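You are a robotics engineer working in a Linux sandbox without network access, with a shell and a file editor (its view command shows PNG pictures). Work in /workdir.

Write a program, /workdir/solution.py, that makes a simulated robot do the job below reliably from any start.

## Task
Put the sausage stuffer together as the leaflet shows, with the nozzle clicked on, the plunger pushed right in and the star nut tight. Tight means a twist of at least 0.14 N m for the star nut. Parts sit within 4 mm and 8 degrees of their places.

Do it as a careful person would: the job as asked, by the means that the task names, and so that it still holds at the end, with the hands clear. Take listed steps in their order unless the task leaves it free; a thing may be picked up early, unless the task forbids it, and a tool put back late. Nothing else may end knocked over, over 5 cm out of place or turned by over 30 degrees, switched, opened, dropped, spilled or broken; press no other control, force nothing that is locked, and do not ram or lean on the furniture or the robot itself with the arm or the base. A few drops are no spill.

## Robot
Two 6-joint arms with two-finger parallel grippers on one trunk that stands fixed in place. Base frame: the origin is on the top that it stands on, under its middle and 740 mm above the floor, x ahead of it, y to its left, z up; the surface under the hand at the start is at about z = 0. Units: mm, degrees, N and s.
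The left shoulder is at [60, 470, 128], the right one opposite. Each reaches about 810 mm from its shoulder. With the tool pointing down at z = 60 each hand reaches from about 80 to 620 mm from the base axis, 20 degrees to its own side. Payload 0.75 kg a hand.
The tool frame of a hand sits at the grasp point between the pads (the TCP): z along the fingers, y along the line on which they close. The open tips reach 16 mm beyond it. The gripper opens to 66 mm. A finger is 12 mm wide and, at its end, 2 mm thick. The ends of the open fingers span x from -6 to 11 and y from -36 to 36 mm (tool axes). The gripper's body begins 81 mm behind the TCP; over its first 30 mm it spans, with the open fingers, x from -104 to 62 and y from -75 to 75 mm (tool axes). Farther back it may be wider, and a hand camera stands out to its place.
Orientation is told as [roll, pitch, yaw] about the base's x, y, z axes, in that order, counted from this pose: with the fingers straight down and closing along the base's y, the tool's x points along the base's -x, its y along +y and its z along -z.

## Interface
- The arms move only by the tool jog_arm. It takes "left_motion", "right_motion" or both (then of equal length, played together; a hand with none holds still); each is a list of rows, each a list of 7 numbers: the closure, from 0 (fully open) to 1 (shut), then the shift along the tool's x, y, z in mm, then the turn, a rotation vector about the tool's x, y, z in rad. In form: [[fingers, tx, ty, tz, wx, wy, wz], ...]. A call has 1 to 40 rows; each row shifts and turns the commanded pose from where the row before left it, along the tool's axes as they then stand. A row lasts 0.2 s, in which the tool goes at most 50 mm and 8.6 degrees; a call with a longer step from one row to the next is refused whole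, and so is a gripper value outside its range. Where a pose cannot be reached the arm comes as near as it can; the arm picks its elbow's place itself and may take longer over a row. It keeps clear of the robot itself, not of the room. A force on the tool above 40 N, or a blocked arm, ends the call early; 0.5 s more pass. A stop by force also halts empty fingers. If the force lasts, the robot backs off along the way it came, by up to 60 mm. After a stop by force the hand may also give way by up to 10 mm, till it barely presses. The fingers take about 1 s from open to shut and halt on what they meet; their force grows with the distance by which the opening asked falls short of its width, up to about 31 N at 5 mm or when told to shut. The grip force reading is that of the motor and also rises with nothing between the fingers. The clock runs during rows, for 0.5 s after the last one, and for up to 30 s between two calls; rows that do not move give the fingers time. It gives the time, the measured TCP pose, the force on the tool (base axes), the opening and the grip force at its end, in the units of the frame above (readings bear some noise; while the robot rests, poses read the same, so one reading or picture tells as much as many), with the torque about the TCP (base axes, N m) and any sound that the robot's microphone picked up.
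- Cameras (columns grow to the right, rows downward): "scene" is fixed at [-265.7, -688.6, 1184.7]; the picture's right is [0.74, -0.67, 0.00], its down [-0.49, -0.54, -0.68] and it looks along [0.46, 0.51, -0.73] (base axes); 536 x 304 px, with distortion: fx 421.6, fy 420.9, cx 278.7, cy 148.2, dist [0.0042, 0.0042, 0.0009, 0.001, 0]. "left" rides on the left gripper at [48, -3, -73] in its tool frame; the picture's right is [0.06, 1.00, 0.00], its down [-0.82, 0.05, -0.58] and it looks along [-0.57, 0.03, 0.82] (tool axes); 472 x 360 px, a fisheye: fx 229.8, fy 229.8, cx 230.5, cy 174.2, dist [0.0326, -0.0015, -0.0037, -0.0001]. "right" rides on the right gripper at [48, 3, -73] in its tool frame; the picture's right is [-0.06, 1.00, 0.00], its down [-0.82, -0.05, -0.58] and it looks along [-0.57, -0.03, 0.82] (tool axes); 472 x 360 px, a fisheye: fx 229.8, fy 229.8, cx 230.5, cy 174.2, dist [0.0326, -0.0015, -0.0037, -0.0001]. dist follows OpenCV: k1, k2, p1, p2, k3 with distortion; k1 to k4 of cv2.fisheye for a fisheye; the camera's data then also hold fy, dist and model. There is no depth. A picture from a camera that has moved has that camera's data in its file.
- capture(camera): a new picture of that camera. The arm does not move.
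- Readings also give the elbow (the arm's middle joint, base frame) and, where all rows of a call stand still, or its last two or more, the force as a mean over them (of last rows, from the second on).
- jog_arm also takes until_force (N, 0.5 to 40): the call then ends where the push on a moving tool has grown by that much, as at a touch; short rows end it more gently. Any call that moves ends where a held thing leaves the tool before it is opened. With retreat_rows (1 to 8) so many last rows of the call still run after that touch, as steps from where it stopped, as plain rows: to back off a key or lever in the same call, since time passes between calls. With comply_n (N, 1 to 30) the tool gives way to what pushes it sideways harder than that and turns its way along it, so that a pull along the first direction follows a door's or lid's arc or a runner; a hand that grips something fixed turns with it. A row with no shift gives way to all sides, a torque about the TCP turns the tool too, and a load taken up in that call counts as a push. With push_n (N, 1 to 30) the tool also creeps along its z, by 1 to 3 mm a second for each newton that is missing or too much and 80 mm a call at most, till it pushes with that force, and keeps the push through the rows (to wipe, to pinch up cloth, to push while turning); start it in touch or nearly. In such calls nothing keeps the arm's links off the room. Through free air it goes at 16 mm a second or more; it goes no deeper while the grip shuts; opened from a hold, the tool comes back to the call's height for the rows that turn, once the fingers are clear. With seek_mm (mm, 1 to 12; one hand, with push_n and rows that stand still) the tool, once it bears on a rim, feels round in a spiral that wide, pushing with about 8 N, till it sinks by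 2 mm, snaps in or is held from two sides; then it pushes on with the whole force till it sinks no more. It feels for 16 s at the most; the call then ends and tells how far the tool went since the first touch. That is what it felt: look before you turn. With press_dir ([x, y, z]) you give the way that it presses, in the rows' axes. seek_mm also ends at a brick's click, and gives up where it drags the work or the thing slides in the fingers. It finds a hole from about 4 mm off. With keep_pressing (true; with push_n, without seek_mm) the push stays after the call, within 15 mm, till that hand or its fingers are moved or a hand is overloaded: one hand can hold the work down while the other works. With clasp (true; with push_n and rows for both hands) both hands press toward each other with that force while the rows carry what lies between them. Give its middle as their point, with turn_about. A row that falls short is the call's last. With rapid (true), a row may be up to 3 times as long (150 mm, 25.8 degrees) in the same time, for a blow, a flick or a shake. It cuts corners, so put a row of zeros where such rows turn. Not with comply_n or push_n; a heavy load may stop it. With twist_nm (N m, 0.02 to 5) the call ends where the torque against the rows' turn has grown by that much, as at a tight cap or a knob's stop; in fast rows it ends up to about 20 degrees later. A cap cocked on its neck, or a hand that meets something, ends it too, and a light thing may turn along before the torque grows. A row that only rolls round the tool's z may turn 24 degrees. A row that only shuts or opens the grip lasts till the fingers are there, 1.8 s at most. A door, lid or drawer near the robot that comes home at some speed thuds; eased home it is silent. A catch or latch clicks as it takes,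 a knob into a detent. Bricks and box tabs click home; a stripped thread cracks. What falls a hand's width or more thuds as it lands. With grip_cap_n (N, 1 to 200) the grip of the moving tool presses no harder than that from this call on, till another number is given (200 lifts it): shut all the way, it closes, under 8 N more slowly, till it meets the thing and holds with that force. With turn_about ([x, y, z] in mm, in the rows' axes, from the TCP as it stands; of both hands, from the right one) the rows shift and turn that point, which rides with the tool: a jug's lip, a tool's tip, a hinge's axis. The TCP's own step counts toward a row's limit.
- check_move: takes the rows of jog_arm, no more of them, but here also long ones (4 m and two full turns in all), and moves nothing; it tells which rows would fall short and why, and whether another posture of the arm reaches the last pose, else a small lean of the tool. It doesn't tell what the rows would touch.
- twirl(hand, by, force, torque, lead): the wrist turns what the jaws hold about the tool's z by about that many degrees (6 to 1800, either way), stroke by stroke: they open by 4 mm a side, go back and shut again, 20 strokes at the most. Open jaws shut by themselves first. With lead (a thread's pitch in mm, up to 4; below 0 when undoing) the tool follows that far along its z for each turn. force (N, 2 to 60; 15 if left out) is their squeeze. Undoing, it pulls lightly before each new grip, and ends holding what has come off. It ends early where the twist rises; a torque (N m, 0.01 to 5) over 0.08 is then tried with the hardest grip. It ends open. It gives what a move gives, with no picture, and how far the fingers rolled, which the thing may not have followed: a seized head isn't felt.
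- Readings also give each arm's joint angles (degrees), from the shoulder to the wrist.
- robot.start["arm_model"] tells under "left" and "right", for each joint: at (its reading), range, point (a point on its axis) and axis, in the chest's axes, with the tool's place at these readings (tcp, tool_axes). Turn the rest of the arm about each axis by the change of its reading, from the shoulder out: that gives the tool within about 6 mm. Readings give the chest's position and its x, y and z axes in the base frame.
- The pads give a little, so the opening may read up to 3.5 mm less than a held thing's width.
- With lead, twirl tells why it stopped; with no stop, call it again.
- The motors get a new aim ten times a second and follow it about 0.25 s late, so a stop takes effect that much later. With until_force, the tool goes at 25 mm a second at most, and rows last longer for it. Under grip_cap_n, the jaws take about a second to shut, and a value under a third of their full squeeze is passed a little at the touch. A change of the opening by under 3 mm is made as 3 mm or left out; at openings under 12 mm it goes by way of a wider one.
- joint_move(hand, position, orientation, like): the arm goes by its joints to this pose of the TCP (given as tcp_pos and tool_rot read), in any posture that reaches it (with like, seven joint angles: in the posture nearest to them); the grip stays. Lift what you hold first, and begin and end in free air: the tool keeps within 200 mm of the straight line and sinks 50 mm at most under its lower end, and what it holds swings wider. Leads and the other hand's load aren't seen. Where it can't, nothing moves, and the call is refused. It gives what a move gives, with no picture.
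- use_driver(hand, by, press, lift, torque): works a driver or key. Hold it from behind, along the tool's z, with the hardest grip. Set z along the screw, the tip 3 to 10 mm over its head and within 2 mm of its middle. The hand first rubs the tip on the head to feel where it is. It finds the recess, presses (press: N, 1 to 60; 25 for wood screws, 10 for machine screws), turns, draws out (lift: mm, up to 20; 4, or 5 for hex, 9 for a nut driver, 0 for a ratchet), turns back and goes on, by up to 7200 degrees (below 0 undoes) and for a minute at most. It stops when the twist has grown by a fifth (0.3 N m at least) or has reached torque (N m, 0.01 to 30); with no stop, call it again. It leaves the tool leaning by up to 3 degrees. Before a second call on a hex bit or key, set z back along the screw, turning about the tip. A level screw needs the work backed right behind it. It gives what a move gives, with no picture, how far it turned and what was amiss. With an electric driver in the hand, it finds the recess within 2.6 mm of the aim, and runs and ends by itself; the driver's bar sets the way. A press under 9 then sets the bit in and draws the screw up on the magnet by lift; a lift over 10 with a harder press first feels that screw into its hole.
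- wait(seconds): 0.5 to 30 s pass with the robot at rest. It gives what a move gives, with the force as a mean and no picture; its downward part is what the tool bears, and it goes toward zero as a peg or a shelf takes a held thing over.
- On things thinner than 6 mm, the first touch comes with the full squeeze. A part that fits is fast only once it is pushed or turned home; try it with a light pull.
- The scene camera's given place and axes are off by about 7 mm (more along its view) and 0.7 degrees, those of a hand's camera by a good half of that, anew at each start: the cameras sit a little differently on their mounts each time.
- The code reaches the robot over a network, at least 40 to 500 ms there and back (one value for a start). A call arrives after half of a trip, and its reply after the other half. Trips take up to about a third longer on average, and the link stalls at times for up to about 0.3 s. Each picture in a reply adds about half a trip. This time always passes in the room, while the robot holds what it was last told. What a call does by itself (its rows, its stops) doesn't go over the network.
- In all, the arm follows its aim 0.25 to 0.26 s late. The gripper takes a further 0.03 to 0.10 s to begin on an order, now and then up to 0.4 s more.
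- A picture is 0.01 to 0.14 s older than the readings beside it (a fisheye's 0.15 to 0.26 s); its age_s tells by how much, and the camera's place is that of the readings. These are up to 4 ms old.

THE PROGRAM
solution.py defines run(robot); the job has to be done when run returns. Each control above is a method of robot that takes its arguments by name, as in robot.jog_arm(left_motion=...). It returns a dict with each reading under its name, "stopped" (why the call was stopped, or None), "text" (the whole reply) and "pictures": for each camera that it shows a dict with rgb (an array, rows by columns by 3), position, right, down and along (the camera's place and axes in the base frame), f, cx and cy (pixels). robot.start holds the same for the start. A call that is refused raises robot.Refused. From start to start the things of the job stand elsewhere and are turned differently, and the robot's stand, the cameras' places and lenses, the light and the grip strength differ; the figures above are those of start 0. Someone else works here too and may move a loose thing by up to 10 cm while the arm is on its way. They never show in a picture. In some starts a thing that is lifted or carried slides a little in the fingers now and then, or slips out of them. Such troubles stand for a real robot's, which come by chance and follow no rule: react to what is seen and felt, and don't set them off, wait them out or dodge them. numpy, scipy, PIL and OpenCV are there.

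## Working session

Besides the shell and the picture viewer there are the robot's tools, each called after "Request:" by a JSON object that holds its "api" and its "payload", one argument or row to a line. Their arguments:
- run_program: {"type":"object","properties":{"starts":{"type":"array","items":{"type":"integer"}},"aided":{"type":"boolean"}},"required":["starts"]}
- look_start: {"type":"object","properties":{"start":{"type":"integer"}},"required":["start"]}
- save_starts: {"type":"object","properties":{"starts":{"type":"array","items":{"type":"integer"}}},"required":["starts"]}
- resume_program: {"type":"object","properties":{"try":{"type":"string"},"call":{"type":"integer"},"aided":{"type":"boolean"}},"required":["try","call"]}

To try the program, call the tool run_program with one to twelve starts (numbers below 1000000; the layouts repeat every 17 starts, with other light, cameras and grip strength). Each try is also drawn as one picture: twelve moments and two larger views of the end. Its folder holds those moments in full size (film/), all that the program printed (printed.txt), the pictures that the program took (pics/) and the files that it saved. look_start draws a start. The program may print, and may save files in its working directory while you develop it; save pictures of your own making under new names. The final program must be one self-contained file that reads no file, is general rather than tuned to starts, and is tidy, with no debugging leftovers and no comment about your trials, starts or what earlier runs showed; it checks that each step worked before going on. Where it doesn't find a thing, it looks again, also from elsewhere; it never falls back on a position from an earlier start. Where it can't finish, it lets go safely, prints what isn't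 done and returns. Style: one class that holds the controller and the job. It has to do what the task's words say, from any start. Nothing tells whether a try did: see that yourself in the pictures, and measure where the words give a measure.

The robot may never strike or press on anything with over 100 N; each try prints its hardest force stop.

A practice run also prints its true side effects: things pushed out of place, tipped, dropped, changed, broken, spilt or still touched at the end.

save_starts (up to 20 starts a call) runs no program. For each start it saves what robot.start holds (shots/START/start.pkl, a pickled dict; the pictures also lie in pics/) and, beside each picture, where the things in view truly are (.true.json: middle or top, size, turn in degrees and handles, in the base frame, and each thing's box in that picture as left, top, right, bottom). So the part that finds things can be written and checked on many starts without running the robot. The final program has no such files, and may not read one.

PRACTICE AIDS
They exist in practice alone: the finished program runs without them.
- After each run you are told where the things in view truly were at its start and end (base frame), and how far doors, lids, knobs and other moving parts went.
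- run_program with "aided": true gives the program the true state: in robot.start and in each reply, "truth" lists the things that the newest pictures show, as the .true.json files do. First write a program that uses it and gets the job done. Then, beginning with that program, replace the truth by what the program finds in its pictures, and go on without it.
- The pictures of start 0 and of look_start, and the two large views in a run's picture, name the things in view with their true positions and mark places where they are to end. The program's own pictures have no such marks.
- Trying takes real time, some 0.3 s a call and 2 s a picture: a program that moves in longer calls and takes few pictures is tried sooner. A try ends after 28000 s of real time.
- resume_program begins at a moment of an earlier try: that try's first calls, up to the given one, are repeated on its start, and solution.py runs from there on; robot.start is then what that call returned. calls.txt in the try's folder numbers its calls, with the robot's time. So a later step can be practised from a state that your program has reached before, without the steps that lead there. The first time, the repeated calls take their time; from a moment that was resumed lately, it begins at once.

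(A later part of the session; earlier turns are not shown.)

```bash
cd /workdir && cat src/c_vision.py src/c_find.py
```

```text
# ---------------------------------------------------------------- pictures

CHANNEL_WEIGHTS = np.float32([1, 2, 2])    # of brightness, redness and blueness


def project(view, points):
    """The pixels of points given in the camera's axes."""
    k = view.lens["dist"]
    radius = np.hypot(points[..., 0], points[..., 1]) + 1e-9
    off_axis = np.arctan2(radius, points[..., 2])
    square = np.minimum(off_axis, 1.45) ** 2
    scale = off_axis * (1 + square * (k[0] + square * (k[1] + square * (k[2] + square * k[3])))) / radius
    return points[..., :2] * scale[..., None] * (view.lens["f"], view.lens["fy"]) + (view.lens["cx"], view.lens["cy"])


def sample(image, pixels, outside=0):
    """Reads an image between its pixels; `pixels` is an array of rows by columns by 2."""
    return cv2.remap(image, pixels.astype(np.float32), None, cv2.INTER_LINEAR, borderValue=(outside,) * 4)


def make_view(picture):
    """A picture with its camera's pose as read. Tones are told by ratios (`colour`), edges by `light`."""
    rgb = cv2.GaussianBlur(picture["rgb"].astype(np.float32), (0, 0), 0.7) + 12
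    colour, light = (np.dstack([image.mean(2), image[..., 0] - image[..., 1], image[..., 2] - image[..., 1]])
                     for image in (np.log(rgb), rgb ** 1.5))
    axes = Rotation.from_matrix(np.array([picture["right"], picture["down"], picture["along"]]).T).as_matrix()
    blocked = np.ones(colour.shape[:2], np.uint8)
    blocked[3:-3, 3:-3] = 0
    return Record(lens=picture, colour=colour, light=light * CHANNEL_WEIGHTS, blocked=blocked,
                  read=frame(axes, picture["position"]), edge_maps=None, tones=None)


def block_out(view, body, pose, pixels):
    """Marks where a shape covers the picture, with a border of so many pixels."""
    cover, into = np.zeros_like(view.blocked), inv(view.pose) @ pose
    for corners in body.corners:
        facets = apply(into, corners[ConvexHull(corners).simplices])
        shares = np.linspace(0, 1, 8, endpoint=False)[:, None]
        borders = facets[:, :, None] + shares * (np.roll(facets, -1, 1) - facets)[:, :, None]
        for border in borders.reshape(len(facets), -1, 3):
            if border[:, 2].max() > 0:
                border[:, 2] = np.maximum(border[:, 2], 0)
                cv2.fillPoly(cover, [np.round(project(view, border)).astype(np.int32)], 1)
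    view.blocked |= cv2.dilate(cover, cv2.getStructuringElement(cv2.MORPH_ELLIPSE, (2 * pixels + 1,) * 2))


def seen_edges(view, body, pose, hiders):
    """The edge samples that the view should show: points, pixels, normals and weights."""
    into = inv(view.pose) @ pose
    eye = inv(into)[:3, 3]
    points, tangents = outline(body, eye)
    pixels = project(view, apply(into, points))
    keep = sample(view.blocked, pixels[None], 1)[0] == 0
    keep[keep] = ~hidden(body, eye, points[keep], -0.35)
    for other, place in hiders:
        relative = inv(place) @ pose
        keep[keep] = ~hidden(other, apply(relative, eye), apply(relative, points[keep]), 0.7)
    points, pixels = points[keep], pixels[keep]
    along = (project(view, apply(into, points + 0.1 * tangents[keep])) - pixels) * 10 * SAMPLE_STEP
    return Record(points=points, pixels=pixels, normals=unit(along[:, ::-1] * (1, -1)), into=into,
                  weights=np.minimum(np.linalg.norm(along, axis=1) / 4, 1.5))


def strength(step):
    """How surely a step of this contrast is an edge, from 0 to 1."""
    return step ** 2 / (step ** 2 + 0.1 ** 2)


def nearest_edges(view, seen, reach):
    """For each expected edge sample, how many pixels to its side the picture has an edge, and how surely."""
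    offsets = np.arange(-int(2.5 * reach) - 2, int(2.5 * reach) + 2.1, 0.5)
    lines = seen.pixels[:, None] + offsets[:, None] * seen.normals[:, None]
    aside = seen.normals[:, None, ::-1] * (1, -1)
    profiles = sum(sample(view.light, lines + k * aside) for k in (-1, 0, 1))
    steps = np.linalg.norm(profiles[:, 4:] - profiles[:, :-4], axis=2)
    before, middle, after = steps[:, :-2], steps[:, 1:-1], steps[:, 2:]
    peaks = (middle >= before) & (middle > after) & (sample(view.blocked, lines, 1)[:, 3:-3] == 0)
    places = offsets[3:-3] + 0.25 * np.clip((before - after) / np.minimum(before + after - 2 * middle, -1e-6), -1, 1)
    scores = peaks * strength(1.3 * middle / (profiles[:, 5:-1, 0] + profiles[:, 1:-5, 0] + 1)) * np.exp(-0.5 * (places / reach) ** 2)
    best = np.arange(len(scores)), scores.argmax(1)
    return places[best], scores[best] * seen.weights


def edge_terms(view, body, pose, hiders, reach):
    """Matches a shape's edges to the picture, looking about `reach` pixels to their sides.

    Gives the normal equations for a twist of the pose, the weight of the edges that were found and
    that of all edges in view.
    """
    seen = seen_edges(view, body, pose, hiders)
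    if len(seen.points) < 8:
        return np.zeros((6, 6)), np.zeros(6), 0.0, 0.0
    places, weights = nearest_edges(view, seen, reach)
    slopes = np.stack([((project(view, apply(seen.into, seen.points + 0.05 * axis)) - seen.pixels) * seen.normals).sum(1) / 0.05
                       for axis in (X, Y, Z)], axis=1)
    slopes = np.c_[slopes, np.cross(seen.points, slopes)]
    weighted = slopes.T * weights / (1.5 * reach) ** 2
    return weighted @ slopes, weighted @ places, weights.sum(), seen.weights.sum()


def fit(body, pose, views, hiders, prior, reaches=(4, 3, 2, 1.5, 1, 1, 1)):
    """Fits a shape's pose to its edges in the views, each of whose cameras may be off by its slack.

    `prior` is the covariance of the given pose in its own axes. The result has the pose, the share
    of the edges that were found (`support`), their `weight` and the pose's `information`.
    """
    start, own = pose, np.zeros((len(views), 6))
    for reach in reaches:
        information, pull, terms, found, total = np.zeros((6, 6)), np.zeros(6), [], 0.0, 1e-9
        for view, offset in zip(views, own):
            matrix, vector, weight, size = edge_terms(view, body, pose @ twist(offset), hiders, reach)
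            carry = adjoint(inv(pose) @ view.pose)
            slack = carry @ view.slack @ carry.T
            give = np.linalg.inv(np.eye(6) + matrix @ slack)
            terms.append((slack, give @ matrix, give @ (vector + matrix @ offset)))
            information, pull, found, total = information + terms[-1][1], pull + terms[-1][2], found + weight, total + size
        stiffness = np.linalg.inv(prior)
        step = np.linalg.solve(information + stiffness, pull - stiffness @ untwist(inv(start) @ pose))
        pose = pose @ twist(step)
        own = [slack @ (vector - matrix @ step) for slack, matrix, vector in terms]
    return Record(pose=pose, support=found / total, weight=found, information=(information + information.T) / 2)


def edge_maps(view):
    """For eight directions, how much of an edge runs across that direction near each pixel."""
    if view.edge_maps is None:
        right, down = (cv2.Sobel(view.colour * CHANNEL_WEIGHTS, -1, *order) / 4 for order in ((1, 0), (0, 1)))
        maps = np.array([strength(np.linalg.norm(right * np.cos(a) + down * np.sin(a), axis=2)) for a in np.arange(8) * np.pi / 8])
        maps = np.array([cv2.GaussianBlur(m, (0, 0), 1.2) for m in maps - 0.7 * np.roll(maps, 4, axis=0)])
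        view.edge_maps = np.where(view.blocked, 0.15, maps)
    return view.edge_maps


def best_match(body, pose, views, hiders, doubt):
    """Of many poses scattered about the given one, with the covariance `doubt`, the one that matches best."""
    chance = np.random.default_rng(0)
    for scale in (1.2, 0.4):
        steps = np.r_[np.zeros((1, 6)), chance.multivariate_normal(np.zeros(6), doubt * scale ** 2, 1500, check_valid="ignore")]
        trials = np.tile(np.eye(4), (len(steps), 1, 1))
        trials[:, :3, :3], trials[:, :3, 3] = Rotation.from_rotvec(steps[:, 3:]).as_matrix(), steps[:, :3]
        trials, scores = pose @ trials, np.zeros(len(steps))
        for view in views:
            seen, maps = seen_edges(view, body, pose, hiders), edge_maps(view)
            pick = slice(None, None, len(seen.points) // 250 + 1)
            into = inv(view.pose) @ trials
            pixels = project(view, seen.points[pick] @ into[:, :3, :3].transpose(0, 2, 1) + into[:, None, :3, 3])
            pixels = np.clip(np.round(pixels).astype(int), 0, np.array(maps.shape[:0:-1]) - 1)
            bins = np.round(np.arctan2(*seen.normals[pick].T[::-1]) * 8 / np.pi).astype(int) % 8
            scores += maps[bins, pixels[..., 1], pixels[..., 0]] @ seen.weights[pick] * pick.step
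        pose = trials[np.argmax(scores)]
    return pose


def match(body, pose, views, hiders, doubt):
    """Finds a shape near a pose that is known only roughly."""
    fits = [fit(body, best_match(body, pose, views, hiders, doubt), views, hiders, doubt),
            fit(body, pose, views, hiders, doubt, (9, 7, 5, 4, 3, 2, 1.5, 1, 1, 1))]
    return max(fits, key=lambda result: result.weight * result.support)


# ---------------------------------------------------------------- searching the table

CELL = 3.0
TABLE = np.stack(np.meshgrid(np.arange(30, 721, CELL), np.arange(-600, 661, CELL)), axis=-1)

# For each thing, slices of its shape: the tone, the slice's height in the shape, and how much the
# same tone just outside the slice speaks against it.
LOOKS = {
    "base": (("board", 15, 1.0), ("red", 45, 0.0)),
    "leaflet": (("white", 3, 1.0), ("white", 60, 0.0)),
    "barrel": (("steel", 0, 1.0),),
    "nozzle": (("white", 0, 1.0),),
    "plunger": (("cream", 0, 1.0),),
    "lever": (("red", 0, 1.0), ("board", 3.5, 0.5)),
    "nut": (("black", 4, 1.5),),
}
# How far off a pose found by tones alone may be.
ROUGH = {
    "base": spread((6, 6, 12), (3, 3, 2)),
    "leaflet": spread((10, 5, 2), (1, 1, 2)),
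    "barrel": spread((16, 5, 5), (0.1, 1.5, 4)),
    "nozzle": spread(5, (0.1, 3, 4)),
    "plunger": spread((16, 4, 5), (3, 2, 3)),
    "lever": spread((20, 4, 5), (8, 2, 3)),
    "nut": spread(4, (1, 1, 20)),
}


def ramp(values, low, high):
    return np.clip((values - low) / (high - low), 0, 1)


def tones(view):
    """How well each pixel suits each material, judged against the bare table around it."""
    if view.tones is None:
        colour = view.colour
        bare = (abs(colour[..., 1:] - (0.14, -0.22)) < 0.11).all(2) & (view.blocked == 0) & (colour[..., 0] > 4.2)
        usual = np.median(colour[bare], axis=0) if bare.sum() > 500 else np.float32([4.95, 0.14, -0.22])
        bare = (bare & (abs(colour - usual) < (0.4, 0.07, 0.07)).all(2)).astype(np.float32)[..., None]
        sums = cv2.GaussianBlur(np.dstack([bare * (colour - usual), bare]), (0, 0), 22)
        light, red, blue = (colour - usual - sums[..., :3] / (sums[..., 3:] + 0.03)).transpose(2, 0, 1)
        view.tones = {
            "red": ramp(red + blue, 0.35, 0.6),
            "board": ramp(red + 0.3 * blue, 0.08, 0.18) * ramp(-light, 0.1, 0.3),
            "white": ramp(light, 0.05, 0.25) * ramp(blue - red, 0.1, 0.22),
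            "steel": ramp(blue - red - 0.3 * np.minimum(light, 0), 0.04, 0.14) * ramp(light, -2.2, -1.5) * ramp(-light, -0.4, -0.2),
            "cream": ramp(light - 1.5 * blue - red, 0.08, 0.25) * ramp(-red, -0.09, -0.04) * ramp(-blue, -0.12, -0.06),
            "black": ramp(-light, 0.7, 1.1) * ramp(-red, -0.3, -0.15),
            "wood": ramp(red + 0.3 * blue, 0.12, 0.2) * ramp(-red - blue, -0.45, -0.3),
            "table": ramp(-abs(red), -0.14, -0.08) * ramp(-abs(blue), -0.14, -0.08) * ramp(light, -0.7, -0.45),
        }
    return view.tones


def top_view(views, tone, height, hiders):
    """A tone as it lies in a level plane over the table; near views count the most."""
    points, total, weights = np.dstack([TABLE, np.full(TABLE.shape[:2], height)]), 0.0, 0.0
    for view in views:
        local = apply(inv(view.pose), points)
        pixels = project(view, local)
        weight = (sample(view.blocked, pixels, 1) == 0) * (300 / np.maximum(np.linalg.norm(local, axis=2), 250)) ** 4
        for body, pose in hiders:
            eye, corners = apply(inv(pose), view.pose[:3, 3]), np.concatenate(body.corners)
            behind = weight > 0.01
            behind[behind] = hidden(box(*zip(corners.min(0), corners.max(0))), eye, apply(inv(pose), points[behind]), 4.0)
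            weight[behind] *= ~hidden(body, eye, apply(inv(pose), points[behind]), 4.0)
        total, weights = total + weight * sample(tones(view)[tone].astype(np.float32), pixels), weights + weight
    return np.float32(total / (weights + 0.05))


def section(name, level):
    """A level slice of a thing on a square grid: the grid's points and their distances from the thing."""
    size = int(np.linalg.norm(np.concatenate(SHAPES[name].corners)[:, :2], axis=1).max() / CELL) + 6
    steps = np.arange(-size, size + 1) * CELL
    points = np.stack(np.meshgrid(steps, steps, level), axis=-1)[:, :, 0]
    return points, gap(SHAPES[name], points.reshape(-1, 3)).reshape(points.shape[:2])


def candidates(views, name, height, hiders, count):
    """The likeliest level poses of a thing at this height, by its tones."""
    yaws = np.array({"nut": (0, 30), "leaflet": range(-108, -71, 3)}.get(name, range(0, 360, 6)))
    scores = 0.0
    for tone, level, against in LOOKS[name]:
        distance, plan = section(name, level)[1], top_view(views, tone, height + level, hiders)
        inside, halo = distance < -1, (distance > 5) & (distance < 14) & (cv2.dilate(np.uint8(distance < 0), np.ones((11, 11))) > 0)
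        kernel, middle = np.float32(inside / inside.sum() - against * halo / halo.sum()), (len(distance) // 2,) * 2
        scores = scores + np.array([cv2.filter2D(plan, -1, cv2.warpAffine(kernel, cv2.getRotationMatrix2D(middle, -yaw, 1), kernel.shape),
                                                 borderType=cv2.BORDER_CONSTANT) for yaw in yaws.tolist()]) / len(LOOKS[name])
    found = []
    while len(found) < count and scores.max() > 0.25:
        k, row, column = np.unravel_index(scores.argmax(), scores.shape)
        found.append(shift(*TABLE[row, column], height) @ turn(Z, yaws[k]))
        scores[abs((yaws - yaws[k] + 180) % 360 - 180) < 60, max(row - 12, 0):row + 13, max(column - 12, 0):column + 13] = 0
    return found


def recognise(name, pose, view, hiders, doubt):
    """Matches a thing to one view, whose pose is taken as right; `merit` is zero unless it is there."""
    view = Record(**{**vars(view), "slack": np.zeros((6, 6)), "edge_maps": edge_maps(view), "tones": tones(view)})
    if len(seen_edges(view, SHAPES[name], pose, hiders).points) < 10:
        return Record(pose=pose, merit=0.0, support=0.0, weight=0.0, likeness=0.0)
    found, shares = match(SHAPES[name], pose, [view], hiders, doubt), []
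    for tone, level, _ in LOOKS[name]:
        points, distance = section(name, level)
        pixels = project(view, apply(inv(view.pose) @ found.pose, points[distance < -1]))[None]
        free = sample(view.blocked, pixels, 1) == 0
        shares += [sample(view.tones[tone].astype(np.float32), pixels)[free].mean()] if free.sum() > 5 else []
    found.likeness = np.mean(shares) if shares else 0.0
    found.merit = found.weight * found.support * found.likeness * (found.support > 0.5 and found.likeness > 0.3 and found.weight > 12)
    return found


def search(name, heights, views, hiders):
    """The pose in which the views show a thing best, or None."""
    fits = []
    for height in heights:
        for pose in candidates(views, name, height, hiders, 4):
            view = max(views, key=lambda view: seen_edges(view, SHAPES[name], pose, hiders).weights.sum())
            fits.append(recognise(name, pose, view, hiders, ROUGH[name]))
    return max((found for found in fits if found.merit), key=lambda found: found.merit, default=None)


def plan_at(plan, points):
    """Reads a top view at these points of the table."""
    return sample(plan, (np.atleast_2d(points)[None, :, :2] - TABLE[0, 0]) / CELL)[0]
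```

```bash
cd /workdir && cat src/d_arm.py src/e_motion.py src/f_look.py
```

```text
# ---------------------------------------------------------------- the arms

SIDE = {"left": 1, "right": -1}
OTHER = {"left": "right", "right": "left"}
SHOULDER = {"left": np.array([60.0, 470, 128]), "right": np.array([60.0, -470, 128])}
LINKS = (((0, 0, 0), Z), ((0, 0, 0), Y), ((60, 0, 300), Y), ((0, 0, 200), Z), ((0, 0, 100), Y), ((0, 0, 199.7), Z))
JOINT_RANGE = np.array([[-60, -60, 22, -120, 12, -165], [73, 66, 143, 120, 122, 165]])
JOINT_PLAY = np.array([0.12, 0.55, 0.28, 0.12, 0.12, 0.12])    # how far friction holds a joint behind its aim
STIFFNESS = np.array([1300, 4500, 4500, 1000, 2700, 170])    # N mm for each degree behind the aim
OPENING = 66.0
TIP = np.array([4.0, 0.0, 16.0])    # the middle of the fingers' ends, in tool axes
# The calibration's numbers: each arm's joint offsets and camera mount, then the base's pose.
UNCALIBRATED = np.diag(np.r_[np.tile(np.r_[np.radians([1.5, 0.7, 0.8, 2.5, 2, 2]) ** 2, np.diag(spread(0.7, 0.35))], 2),
                             np.diag(spread((300, 300, 0.5), (0.1, 0.1, 30)))])
WOBBLE = spread(0.7, 0.2)    # what the calibration leaves unexplained in a camera's pose
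LOOKOUTS = (("right", (220, -90)), ("right", (460, -270)), ("left", (470, 340)), ("left", (230, 400)), ("left", (200, 190)))
HAND_CAMERA = shift(48, 0, -73) @ turn(Y, -35)


def chain(hand, joints):
    """The tool's pose at these joint angles, and the twist (per rad) of each joint."""
    pose, twists = frame(origin=SHOULDER[hand]), []
    for (offset, axis), value in zip(LINKS, joints):
        axis = -SIDE[hand] * axis if axis[2] else axis
        pose = pose @ shift(*offset) @ turn(axis, value)
        axis = pose[:3, :3] @ axis
        twists.append(np.r_[np.cross(pose[:3, 3], axis), axis])
    return pose, np.array(twists).T


def joints_for(hand, pose):
    """The joint angles, elbow up, that bring the tool to this pose or as near as they can."""
    upper, fore, crank = np.hypot(60, 300), 300.0, np.arctan2(60, 300)
    wrist = apply(pose, (0, 0, -199.7)) - SHOULDER[hand]
    bend = np.arccos(np.clip((wrist @ wrist - upper ** 2 - fore ** 2) / (2 * upper * fore), -1, 1))
    lean = np.arctan2(np.hypot(*wrist[:2]), wrist[2]) - np.arctan2(fore * np.sin(bend), upper + fore * np.cos(bend))
    waist = np.arctan2(wrist[1], wrist[0])
    rest = (turn(Z, np.degrees(waist)) @ turn(Y, np.degrees(lean + bend)))[:3, :3].T @ pose[:3, :3]
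    sign = -SIDE[hand]
    return np.degrees([sign * waist, lean - crank, bend + crank, sign * np.arctan2(rest[1, 2], rest[0, 2]),
                       np.arccos(np.clip(rest[2, 2], -1, 1)), sign * np.arctan2(rest[2, 1], -rest[2, 0])])


def strain(hand, pose):
    """How ill a tool pose suits the arm: near a joint's limit or full stretch it moves less well."""
    joints = joints_for(hand, pose)
    room = min((joints - JOINT_RANGE[0]).min(), (JOINT_RANGE[1] - joints).min())
    return np.inf if room < 3 else (max(0, 12 - room) / 8) ** 2 + (max(0, 70 - joints[2]) / 22) ** 2


def raised(hand, pose, height):
    """The pose lifted to at least this height, and drawn in as far as the arm's reach asks for."""
    inward, pose = unit((SHOULDER[hand] - pose[:3, 3]) * (1, 1, 0)), shift(z=max(0, height - pose[2, 3])) @ pose
    for _ in range(40):
        if joints_for(hand, pose)[2] > JOINT_RANGE[0, 2] + 2:
            break
        pose = shift(*5 * inward) @ pose
    return pose


def upright(origin, yaw=0.0, lean=0.0):
    """A tool pose with the fingers down, facing `yaw`, and leaning them that way by `lean`."""
    return frame(origin=origin) @ turn(Z, yaw) @ turn(Y, 180 - lean)


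def holding(spot, yaw, lean, depth):
    """The tool's pose on a part that it takes at this x, with the fingertips so far below the part's middle."""
    beyond = (depth - 4.5 * abs(np.sin(np.radians(lean)))) / np.cos(np.radians(lean))
    return upright((spot, 0, 0), yaw, lean) @ shift(-TIP[0], 0, beyond - TIP[2])


def looking_at(target, distance, yaw, slant, roll=0.0):
    """The tool pose whose camera sees the target from that far, `slant` off the vertical."""
    return upright(target, yaw, slant) @ turn(Z, roll) @ shift(z=-distance) @ inv(HAND_CAMERA)


# ---------------------------------------------------------------- the controller and the job

class Setback(Exception):
    """Something went wrong that another attempt may mend."""


class Assembler:
    """Drives both arms, keeps track of the things on the table and does the job."""

    def __init__(self, robot):
        self.robot = robot
        self.reading = robot.start
        self.arms = {hand: Record(closure=0.0, lag=np.zeros(6), offsets=np.zeros(6), seats=[], mount=np.eye(4),
                                  bias=np.eye(4), load=None, grip=None, touching=False) for hand in SIDE}
        self.sightings = []
        self.doubt = UNCALIBRATED
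        self.places = {}
        self.wood = np.zeros(TABLE.shape[:2], np.float32)

    # ------------------------------------------------------------ moving

    def joints(self, hand):
        rotation = Rotation.from_euler("xyz", self.reading[hand + "_tool_rot"], degrees=True).as_matrix()
        return joints_for(hand, frame(rotation, self.reading[hand + "_tcp_pos"]) @ turn(Y, 180))

    def tool(self, hand):
        """Where the tool truly is, as far as the calibration knows."""
        arm = self.arms[hand]
        return arm.bias @ chain(hand, self.joints(hand) + arm.offsets)[0]

    def joints_at(self, hand, pose):
        """What the joints read when the tool truly is at this pose."""
        arm = self.arms[hand]
        return joints_for(hand, inv(arm.bias) @ pose) - arm.offsets

    def drive(self, hand, aims, **options):
        """Aims the joints at each of these angles in turn, one row each."""
        arm, start = self.arms[hand], self.joints(hand)
        poses = [chain(hand, aim)[0] for aim in (start + arm.lag, *aims)]
        rows = [[arm.closure, *map(float, untwist(inv(first) @ second))] for first, second in zip(poses, poses[1:])]
        for first in range(0, len(rows), 40):
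            self.reading = self.robot.jog_arm(**{hand + "_motion": rows[first:first + 40]}, **options)
            if self.reading["stopped"]:
                break
        stopped = self.reading["stopped"]
        arm.lag = np.zeros(6) if stopped else aims[-1] - self.joints(hand)
        if stopped and ("left the tool" in stopped or not options):
            raise Setback(stopped)
        if not arm.touching:    # in free air, any lag beyond the play is sag, which stays made up for
            arm.lag = np.clip(arm.lag, -JOINT_PLAY, JOINT_PLAY)

    def glide(self, hand, goal, straight=True, speed=30.0, **options):
        """One eased move through free air, at up to `speed` mm a row, with the friction taken up."""
        arm, here = self.arms[hand], self.tool(hand)
        start, end = self.joints(hand), self.joints_at(hand, goal)

        def path(shares):
            if straight:
                return np.array([self.joints_at(hand, between(here, goal, share)) for share in shares])
            return start + np.outer(shares, end - start)

        poses = [chain(hand, joints)[0] for joints in path(np.linspace(0, 1, 7))]
        steps = np.array([untwist(inv(first) @ second) for first, second in zip(poses, poses[1:])])
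        rows = 9.5 * max(np.linalg.norm(steps[:, :3], axis=1).max() / speed,
                         np.linalg.norm(steps[:, 3:], axis=1).max() / np.radians(min(7.0, speed / 3)))
        aims = path(0.5 - 0.5 * np.cos(np.linspace(0, np.pi, int(rows) + 2)))
        lag, lags = arm.lag, []
        for step in np.diff(aims, axis=0):
            wanted = np.where(abs(step) > 0.03, np.sign(step) * JOINT_PLAY, np.clip(lag, -JOINT_PLAY, JOINT_PLAY))
            lag = lag + np.clip(wanted - lag, -1.5, 1.5)
            lags.append(lag)
        self.drive(hand, aims[1:] + lags, **options)

    def settle(self, hand, goal, point=(0, 0, 0), within=(1.0, 1.0), tries=10):
        """Nudges the joints till a point of the tool is at its goal, within so many mm level and in height.

        The shoulder, which sticks the most, is left alone while the other joints can make up for it.
        """
        arm = self.arms[hand]
        for _ in range(tries):
            here, joints = self.tool(hand), self.joints(hand)
            miss = apply(goal, point) - apply(here, point)
            twisted = untwist(goal @ inv(here))[3:]
            if np.hypot(*miss[:2]) < within[0] and abs(miss[2]) < within[1] and np.degrees(np.linalg.norm(twisted)) < 1.2:
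                return True
            weights = np.r_[1, 1, within[0] / within[1], 60, 60, 60]
            effect = adjoint(shift(*-apply(here, point))) @ chain(hand, joints)[1] * weights[:, None]
            step = np.degrees(np.linalg.lstsq(effect, np.r_[miss, twisted] * weights, rcond=1e-4)[0])
            if abs(step[1]) < 0.6:
                step = np.degrees(np.linalg.lstsq(effect * [1, 0, 1, 1, 1, 1], np.r_[miss, twisted] * weights, rcond=1e-4)[0])
            step = np.clip(step, -3, 3)
            lag = np.clip(arm.lag, -JOINT_PLAY, JOINT_PLAY)
            self.drive(hand, [joints + 0.85 * step + np.where(abs(step) > 0.04, 0.4 * lag + 0.6 * np.sign(step) * JOINT_PLAY, lag)])
        return False

    def press(self, hand, pose, point, force):
        """Aims the tool at a pose, and beyond it by as much as makes a point of it push with this force."""
        joints = self.joints_at(hand, pose)
        effect = adjoint(shift(*-apply(pose, point))) @ chain(hand, joints)[1]
        start, end = self.joints(hand) + self.arms[hand].lag, joints + force @ effect[:3] / STIFFNESS
        self.drive(hand, np.linspace(start, end, int(abs(end - start).max() / 0.7) + 3)[1:])

    def sink(self, hand, point, height, limit=6.0, sideways=(0, 0, 0)):
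        """Lowers a point of the tool by the shoulder alone, which keeps it on an almost plumb line.

        Tells whether it got down to the height before it bore on something with about `limit` N.
        """
        arm, here = self.arms[hand], self.tool(hand)
        effect = adjoint(shift(*-apply(here, point))) @ chain(hand, self.joints(hand))[1]
        aim = self.joints(hand) + sideways @ effect[:3] / STIFFNESS
        aim[1] = self.joints(hand)[1] + np.clip(arm.lag[1], 0, JOINT_PLAY[1])
        reach, arm.touching, free_lag = -effect[2, 1], True, JOINT_PLAY[1] + 0.7
        while apply(self.tool(hand), point)[2] > height + 0.3:
            before = self.joints(hand)[1]
            aim[1] += np.degrees(np.clip(apply(self.tool(hand), point)[2] - height, 1.5, 3) / reach)
            self.drive(hand, [aim])
            self.note("  sink", apply(self.tool(hand), point) - apply(here, point), arm.lag[1], self.reading[hand + "_force"])
            if self.joints(hand)[1] > before + 0.1:
                free_lag = min(free_lag, max(arm.lag[1], JOINT_PLAY[1]))
            if arm.lag[1] > free_lag + limit * reach / STIFFNESS[1]:
                return False
        return True

    def clearance(self, hand, pose, width, but=None, floor=REST_HEIGHT):
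        """How far the hand at this pose, opened so wide, and its load stay from the floor, the things and the other hand."""
        arm, fingers = self.arms[hand], FINGER_POINTS + (0, width / 2, 0)
        load = [apply(arm.grip, SHAPES[arm.load].edges[::3, 0])] if arm.load else []
        points = apply(pose, np.concatenate([fingers, fingers * (1, -1, 1), BODY_POINTS, *load]))
        least = points[:, 2].min() - floor
        for body, place in self.hiders(but) + self.loads(hand) + [(HAND_BULK, self.tool(OTHER[hand]))]:
            local, corners = apply(inv(place), points), np.concatenate(body.corners)
            near = ((local > corners.min(0) - 60) & (local < corners.max(0) + 60)).all(1)
            if near.any():
                least = min(least, gap(body, local[near]).min())
        return least

    def travel(self, hand, goal):
        """Goes to a pose in free air, over the top of whatever is in the way."""
        arm = self.arms[hand]
        arm.bias, arm.touching = np.eye(4), False
        here, width, routes = self.tool(hand), self.reading[hand + "_grip_width"], []
        for height in (0, 140, 180, 220, 260, 300):
            ends = [raised(hand, pose, height) for pose in (here, goal)]
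            clear = min(self.clearance(hand, chain(hand, joints + arm.offsets)[0], width)
                        for joints in np.linspace(*[self.joints_at(hand, end) for end in ends], 14))
            routes.append((min(clear, 20), -height, ends))
            if clear >= 20:
                break
        for stop, straight in zip((*max(routes, key=lambda route: route[:2])[2], goal), (True, False, True)):
            step = untwist(inv(self.tool(hand)) @ stop)
            if np.linalg.norm(step[:3]) > 8 or np.linalg.norm(step[3:]) > 0.05:
                self.glide(hand, stop, straight, 25.0 if arm.load else 40.0)

    def park(self, hand):
        self.travel(hand, upright((300, SIDE[hand] * 440, 260)))

    # ------------------------------------------------------------ looking

    def hiders(self, but=None):
        """The things that stand in known places, as (shape, pose) pairs."""
        return [(SHAPES[name], pose) for name, pose in self.places.items() if name != but]

    def loads(self, but=None):
        """What the hands hold, as (shape, pose) pairs."""
        return [(SHAPES[arm.load], self.tool(hand) @ arm.grip) for hand, arm in self.arms.items() if arm.load and hand != but]

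    def hand_shapes(self, hand):
        tool, half = self.tool(hand), self.reading[hand + "_grip_width"] / 2
        return [(FINGERS[side], tool @ shift(y=side * half)) for side in (1, -1)]

    def camera_model(self, view):
        """The camera's pose by the calibration, and how the calibration's numbers move it."""
        arm = self.arms[view.hand]
        tool, twists = chain(view.hand, view.joints + arm.offsets)
        seat = twist(np.median(arm.seats, axis=0)) if arm.seats else np.eye(4)
        pose = tool @ inv(seat) @ view.on_hand @ arm.mount
        effect = np.zeros((6, 30))
        first = 0 if view.hand == "left" else 12
        effect[:, first:first + 12] = np.c_[adjoint(inv(pose)) @ twists, np.eye(6)]
        effect[:, 24:] = -adjoint(inv(pose) @ self.places.get("base", np.eye(4)))
        return pose, effect

    def calibrate(self):
        """Fits the joints' offsets, the cameras' mounts and the base's pose to all sightings of the base."""
        prior = np.linalg.inv(UNCALIBRATED)
        for round_ in range(4):
            base = self.places["base"]
            level = shift(*base[:2, 3], BASE_HEIGHT) @ turn(Z, heading(base[:, 0]))
            state = np.r_[np.concatenate([np.r_[np.radians(arm.offsets), untwist(arm.mount)] for arm in self.arms.values()]),
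                          untwist(inv(level) @ base)]
            information, pull = prior.copy(), -prior @ state
            for view in self.sightings:
                pose, effect = self.camera_model(view)
                miss = untwist(inv(pose) @ base @ view.from_base)
                weight = view.certainty / (1 + (round_ > 0) * miss @ view.certainty @ miss / 20)
                information, pull = information + effect.T @ weight @ effect, pull + effect.T @ weight @ miss
            step = np.linalg.solve(information, pull)
            for arm, part in zip(self.arms.values(), step[:24].reshape(2, 12)):
                arm.offsets, arm.mount = arm.offsets + np.degrees(part[:6]), arm.mount @ twist(part[6:])
            self.places["base"] = base @ twist(step[24:])
        self.doubt = np.linalg.inv(information)

    def snap(self, hand):
        """A picture from a hand at rest, with its camera's pose by the calibration.

        Where the fingertips show in a hand's first pictures tells how its camera is seated.
        """
        arm = self.arms[hand]
        self.reading, arm.bias = self.robot.wait(seconds=0.5), np.eye(4)
        view = make_view(self.robot.capture(camera=hand)["pictures"][hand])
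        view.hand, view.joints = hand, self.joints(hand)
        view.on_hand = inv(chain(hand, view.joints)[0]) @ view.read
        if len(arm.seats) < 7 and not arm.load:
            own = Record(**vars(view), pose=view.on_hand, slack=np.zeros((6, 6)))
            found = match(fingertips(self.reading[hand + "_grip_width"]), np.eye(4), [own], [], spread(4, 0.2))
            self.note("fingers", found.support, dd(found.pose))
            arm.seats += [untwist(found.pose)] * int(found.support > 0.7)
        view.pose, effect = self.camera_model(view)
        view.slack = effect @ self.doubt @ effect.T + WOBBLE
        for body, pose in self.hand_shapes(hand) + self.hand_shapes(OTHER[hand]) + [(GRIPPER_BODY, self.tool(OTHER[hand]))]:
            block_out(view, body, pose, 4)
        return view

    def sight_base(self, view, learn=True):
        """Corrects a view's pose by the base's edges in it, and tells whether they were found."""
        base, slack = self.places["base"], view.slack
        carry = adjoint(inv(base) @ view.pose)
        view.slack = np.zeros((6, 6))
        found = match(SHAPES["base"], base, [view], self.hiders("base") + self.loads(), carry @ slack @ carry.T * 2)
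        view.slack = slack
        self.note('base', view, found)
        if found.support < 0.5 or found.weight < 40:
            return False
        information = carry.T @ found.information @ carry
        view.from_base = inv(found.pose) @ view.pose
        view.certainty = np.linalg.inv(np.eye(6) + information @ WOBBLE) @ information
        view.slack = np.linalg.inv(information + np.linalg.inv(slack)) + spread(0.1, 0.03)
        if learn:
            self.sightings.append(Record(**{key: vars(view)[key] for key in ("hand", "joints", "on_hand", "from_base", "certainty")}))
            self.calibrate()
        view.pose = self.places["base"] @ view.from_base
        return True

    def aim_at(self, hand, target, distance, yaw=None, slant=30.0, roll=0.0):
        """Goes to the reachable, clear pose that comes nearest to the wanted view of a point."""
        target = np.array(target, float)
        yaw = heading(target - SHOULDER[hand]) if yaw is None else yaw
        options = sorted(itertools.product(range(-180, 180, 15), range(0, 71, 10), (1.0, 1.1, 1.2, 1.35, 1.5, 1.8)),
                         key=lambda o: abs(o[0]) / 40 + abs(o[1] - slant) / 20 + (o[2] - 1) * 5)
        for swing, lean, farther in options:
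            pose = looking_at(target, distance * farther, yaw + swing, lean, roll)
            if strain(hand, pose) < 4 and self.clearance(hand, pose, OPENING) > 25:
                self.note("aim", swing, lean, distance * farther)
                return self.travel(hand, pose)
        raise Setback("there is no way to look at a place")

    def look(self, hand, *aim, **more):
        """Goes to see a point (as for `aim_at`), and takes a picture."""
        self.aim_at(hand, *aim, **more)
        view = self.snap(hand)
        if "base" in self.places:
            self.sight_base(view)
        return view

    def find_base(self):
        """Finds the base and the leaflet, and calibrates each arm by looking at the base from many sides."""
        views = []
        for hand in SIDE:
            self.park(hand)
        for hand, spot, yaw in (("left", (430, 60), -25), ("right", (430, 0), 25), ("left", (450, 220), 0), ("right", (450, -160), 0)):
            view = self.look(hand, (*spot, 0), 370, yaw, 30)
            found = search("base", [BASE_HEIGHT], [view], [])
            if found and found.support > 0.6 and found.weight > 100:
                self.places["base"] = found.pose
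                view.slack = WOBBLE
                self.sight_base(view)
                break
            self.park(hand)
        else:
            raise Setback("the base was not found")
        for hand in (hand, OTHER[hand]):
            for along, distance, swing, slant, roll in ((0, 330, 0, 40, 0), (40, 280, -45, 30, 0), (70, 240, 40, 35, 15), (90, 220, 0, 15, -20),
                                                        (60, 240, 10, 55, 20), (70, 220, -25, 45, -25), (50, 250, 60, 20, 0)):
                target = apply(self.places["base"], (-SIDE[hand] * along, -10, 40))
                views.append(self.look(hand, target, distance, heading(target - SHOULDER[hand]) + SIDE[hand] * (swing + 20), slant, roll))
            self.park(hand)
        found = search("leaflet", [0], views, self.hiders())
        if found:
            self.places["leaflet"] = found.pose
```

```bash
cd /workdir && cat src/g_hand.py
```

```text
    def survey(self):
        """Looks over the table for all parts, so that the hands keep clear of them."""
        views = []
        for hand, spot in LOOKOUTS:
            self.park(OTHER[hand])
            views.append(self.look(hand, (*spot, 0), 330, slant=20))
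        for name, part in PARTS.items():
            found = search(name, part.heights, views, self.hiders())
            if found:
                self.places[name] = found.pose
                self.note(name, found.pose[:3, 3], heading(found.pose[:, 0]), found.support)

    def locate(self, name):
        """Searches for a loose part: first where it was last, then all over the table."""
        last, lookouts = self.places.pop(name, None), list(LOOKOUTS)
        heights = PARTS[name].heights
        if last is not None:
            lookouts.sort(key=lambda lookout: np.linalg.norm(lookout[1] - last[:2, 3]))
            lookouts.insert(0, ("left" if last[1, 3] > 0 else "right", last[:2, 3]))
            heights += (last[2, 3],) * int(last[2, 3] > heights[-1] + 10)
        for hand, spot in lookouts:
            self.park(OTHER[hand])
            view = self.look(hand, (*spot, 0), 300, slant=15)
            found = search(name, heights, [view], self.hiders())
            if found:
                self.note("located", view, found, name)
                self.places[name], self.wood = found.pose, top_view([view], "wood", 4, [])
                return
        raise Setback(f"the {name} was not found")

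    def orient(self, *hands):
        """Measures these hands against the base, and what they hold against them. Gives the views."""
        views = []
        for hand in hands:
            view = self.snap(hand)
            model = view.pose
            view.slack = view.slack + spread(1.5, 0.4)
            if self.sight_base(view, learn=False):
                self.arms[hand].bias = view.pose @ inv(model)
                self.note("bias", dd(inv(self.tool(hand)) @ self.arms[hand].bias @ self.tool(hand)))
            views.append(view)
        if self.arms[hands[0]].load:
            self.gauge(hands[0], views)
        return views

    def measure(self, name, views, doubt):
        """Measures a part that stands near its known place, and tells whether it was there."""
        found = match(SHAPES[name], self.places[name], views, self.hiders(name) + self.loads(), doubt)
        self.note("part", views, found, name, dd(inv(self.seat(name)) @ found.pose))
        if found.support > 0.5 and found.weight > 15:
            self.places[name] = found.pose
        return found.support > 0.5 and found.weight > 15

    # ------------------------------------------------------------ taking and holding

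    def fingers(self, hand, width, **options):
        """Opens or shuts the grip to this width."""
        arm = self.arms[hand]
        arm.closure = 1 - width / OPENING
        self.reading = self.robot.jog_arm(**{hand + "_motion": [[arm.closure, 0, 0, 0, 0, 0, 0]] * 3}, **options)

    def holds(self, name, hand, goals, facings):
        """The tool's poses on a part with which a hand can bring it to these poses, and their costs."""
        part, options = PARTS[name], []
        for spot, facing, lean in itertools.product(part.spots, facings, range(-10, 41, 5)):
            hold = holding(spot, facing, lean, part.depth)
            cost = abs(spot - part.spots[0]) / 30 + ((lean - part.lean) / 15) ** 2
            options.append(Record(hold=hold, cost=cost + max((strain(hand, goal @ hold) for goal in goals), default=0)))
        return sorted((option for option in options if option.cost < np.inf), key=lambda option: option.cost)

    def plan_grip(self, name, hand, holds):
        """The best of these holds for taking a part from where it lies, or None.

        `take` is the tool's pose on the lying part; it differs from `hold` by a turn that the part's symmetry allows.
        """
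        part, place, plans = PARTS[name], self.places[name], []
        feet = [TIP + (x, side * y, 0) for x in (-8, 0, 8) for y in np.linspace(part.width / 2 + 4, part.gape / 2 + 6, 3) for side in (1, -1)]
        rolls = range(-30, 31, 5) if part.round else range(-10, 11, 5)
        for option, roll, side in itertools.product(holds, rolls, range(part.sides)):
            take = turn(Z, 360 * side / part.sides) @ turn(X, roll) @ option.hold
            cost = option.cost + (roll / (15 if part.round else 4)) ** 2 + max(strain(hand, shift(z=z) @ place @ take) for z in (0, 60))
            if place[2, 3] - part.depth < 16:
                cost += 20 * plan_at(self.wood, apply(place @ take, feet)).mean()
            plans.append(Record(cost=cost, hold=option.hold, take=take))
        for plan in sorted(plans, key=lambda plan: plan.cost)[:80]:
            if plan.cost < np.inf and self.clearance(hand, place @ plan.take, part.gape, name, floor=0) > -4:
                return plan
        return None

    def spot(self, name, hand, doubt):
        """Measures a lying part again from where the hand stands."""
        view = self.snap(hand)
        found = recognise(name, self.places[name], view, self.hiders(name), doubt)
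        self.note("spot", view, found, name)
        if not found.merit or found.support < 0.6:
            raise Setback(f"the {name} has moved")
        self.places[name] = found.pose

    def pick(self, name, hand, plan):
        """Takes a part and lifts it."""
        part, arm = PARTS[name], self.arms[hand]
        self.note("plan", plan.cost, dd(plan.hold), dd(plan.take))
        self.park(OTHER[hand])
        self.fingers(hand, OPENING)
        self.travel(hand, raised(hand, self.places[name] @ plan.take, self.places[name][2, 3] + 85))
        self.spot(name, hand, spread((6, 5, 5), (0.1 if part.round else 3, 2, 3)))
        self.fingers(hand, part.gape)
        for height in (38, 4):
            goal = shift(z=height) @ self.places[name] @ plan.take
            self.glide(hand, goal, speed=15)
            self.settle(hand, goal, TIP, (1.0, 1.5))
            self.spot(name, hand, spread(2, (0.1 if part.round else 1.5, 1, 1.5)))
        arm.touching = True
        self.settle(hand, self.places[name] @ plan.take, TIP, (1.2, 0.8), tries=6)
        self.fingers(hand, 0)
        self.note("shut", self.reading[hand + "_grip_width"], self.reading[hand + "_finger_force"], dd(inv(self.places[name] @ plan.take) @ self.tool(hand)))
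        if abs(self.reading[hand + "_grip_width"] - part.width) > 5:
            raise Setback(f"the {name} is not between the fingers")
        arm.load, arm.grip = name, inv(self.tool(hand)) @ self.places.pop(name) @ plan.take @ inv(plan.hold)
        arm.grip[1, 3], arm.touching = 0, False
        self.glide(hand, shift(z=60) @ self.tool(hand), speed=15)
        self.gauge(hand, [self.snap(hand)])

    def gauge(self, hand, views):
        """Measures how the held part sits in the fingers."""
        arm = self.arms[hand]
        part, pose = PARTS[arm.load], self.tool(hand) @ arm.grip
        if abs(self.reading[hand + "_grip_width"] - part.width) > 5:
            raise Setback(f"the {arm.load} has slipped out")
        if len(views) == 1:
            views[0].slack = np.zeros((6, 6))
        for scale in (1, 9):
            found = match(SHAPES[arm.load], pose, views, self.hiders(), scale * spread((2.5, 1, 2.5), (0.1 if part.round else 1, 3, 1)))
            self.note("gauge", views, found, arm.load, self.reading[hand + "_grip_width"], dd(inv(pose) @ found.pose))
            if found.support > 0.6:
                arm.grip = inv(self.tool(hand)) @ found.pose
                return
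        raise Setback(f"the {arm.load} does not show in the fingers")

    def held(self, hand, seat):
        """The held part's pose in the axes of a seat."""
        return inv(seat) @ self.tool(hand) @ self.arms[hand].grip

    def bring(self, hand, goal, point=(0, 0, 0), within=(0.7, 1.5)):
        """Brings a point of the held part to where it is in this pose."""
        grip = self.arms[hand].grip
        if np.linalg.norm(apply(self.held(hand, goal), point) - point) > 5:
            self.glide(hand, goal @ inv(grip), speed=10)
        self.settle(hand, goal @ inv(grip), apply(grip, point), within)
        self.note("bring", dd(self.held(hand, goal)), apply(self.held(hand, goal), point) - point, self.reading[hand + "_force"])

    def release(self, hand, width=None):
        """Lets go of the held part and draws the hand up from it."""
        arm, here = self.arms[hand], self.tool(hand)
        name, arm.load = arm.load, None
        self.places[name] = here @ arm.grip
        self.press(hand, here, TIP, np.zeros(3))
        self.fingers(hand, width or PARTS[name].gape)
        arm.touching = False
        self.glide(hand, raised(hand, here, here[2, 3] + 70), speed=12)
        self.fingers(hand, OPENING)

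    def free_spot(self, name, holds):
        """A pose on the bare table where each hand can have a part with its hold."""
        views = []
        for hand in SIDE:
            self.park(OTHER[hand])
            views.append(self.look(hand, (300, -SIDE[hand] * 20, 0), 380, slant=20))
        bare = cv2.morphologyEx(np.uint8(top_view(views, "table", 0, self.hiders(name)) > 0.4), cv2.MORPH_CLOSE, np.ones((3, 3)))
        room, options = cv2.distanceTransform(bare, cv2.DIST_L2, 3) * CELL, []
        for x, y in itertools.product(range(160, 421, 15), range(-180, 181, 15)):
            for yaw in range(0, 360, 15) if plan_at(room, (x, y))[0] > 30 else ():
                pose = shift(x, y, PARTS[name].heights[0]) @ turn(Z, yaw)
                margin = min(plan_at(room, apply(pose, SHAPES[name].edges[::5, 0])).min(), plan_at(room, (x, y))[0] - 25)
                if margin > 5:
                    options.append((40 / margin + sum(strain(hand, pose @ hold) for hand, hold in holds.items()), pose))
        for cost, pose in sorted(options, key=lambda option: option[0])[:200]:
            if cost < np.inf and all(self.clearance(hand, pose @ hold, OPENING, name, -20) > 12 for hand, hold in holds.items()):
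                self.note("relay", cost, dd(pose))
                return pose
        raise Setback(f"there is no room to pass the {name} on")

    def fetch(self, name, hand, goals):
        """Gets a part into a hand, so that it can bring it to these poses; if need be, the other hand passes it on."""
        part, other = PARTS[name], OTHER[hand]
        while self.arms[hand].load != name:
            holds = self.holds(name, hand, goals, [part.facing])
            if not holds:
                raise Setback(f"the place of the {name} is out of reach")
            self.locate(name)
            plan = self.plan_grip(name, hand, holds)
            if plan and plan.cost < holds[0].cost + 10:
                return self.pick(name, hand, plan)
            plan = self.plan_grip(name, other, self.holds(name, other, [], [0, 180][:1 + (part.sides == 1)]))
            if not plan:
                raise Setback(f"the {name} lies out of reach")
            self.set_down(name, other, plan, self.free_spot(name, {hand: holds[0].hold, other: plan.hold}))

    def set_down(self, name, hand, plan, pose):
        """Takes a part and lays it on the table in this pose."""
        self.pick(name, hand, plan)
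        self.travel(hand, shift(z=65) @ pose @ inv(self.arms[hand].grip))
        self.orient(hand)
        self.bring(hand, shift(z=45) @ pose, within=(3, 4))
        self.bring(hand, shift(z=7) @ pose, within=(3, 3))
        self.sink(hand, self.arms[hand].grip[:3, 3], pose[2, 3] - 2, 2)
        self.note("laid", dd(self.held(hand, pose)))
        self.release(hand)
```

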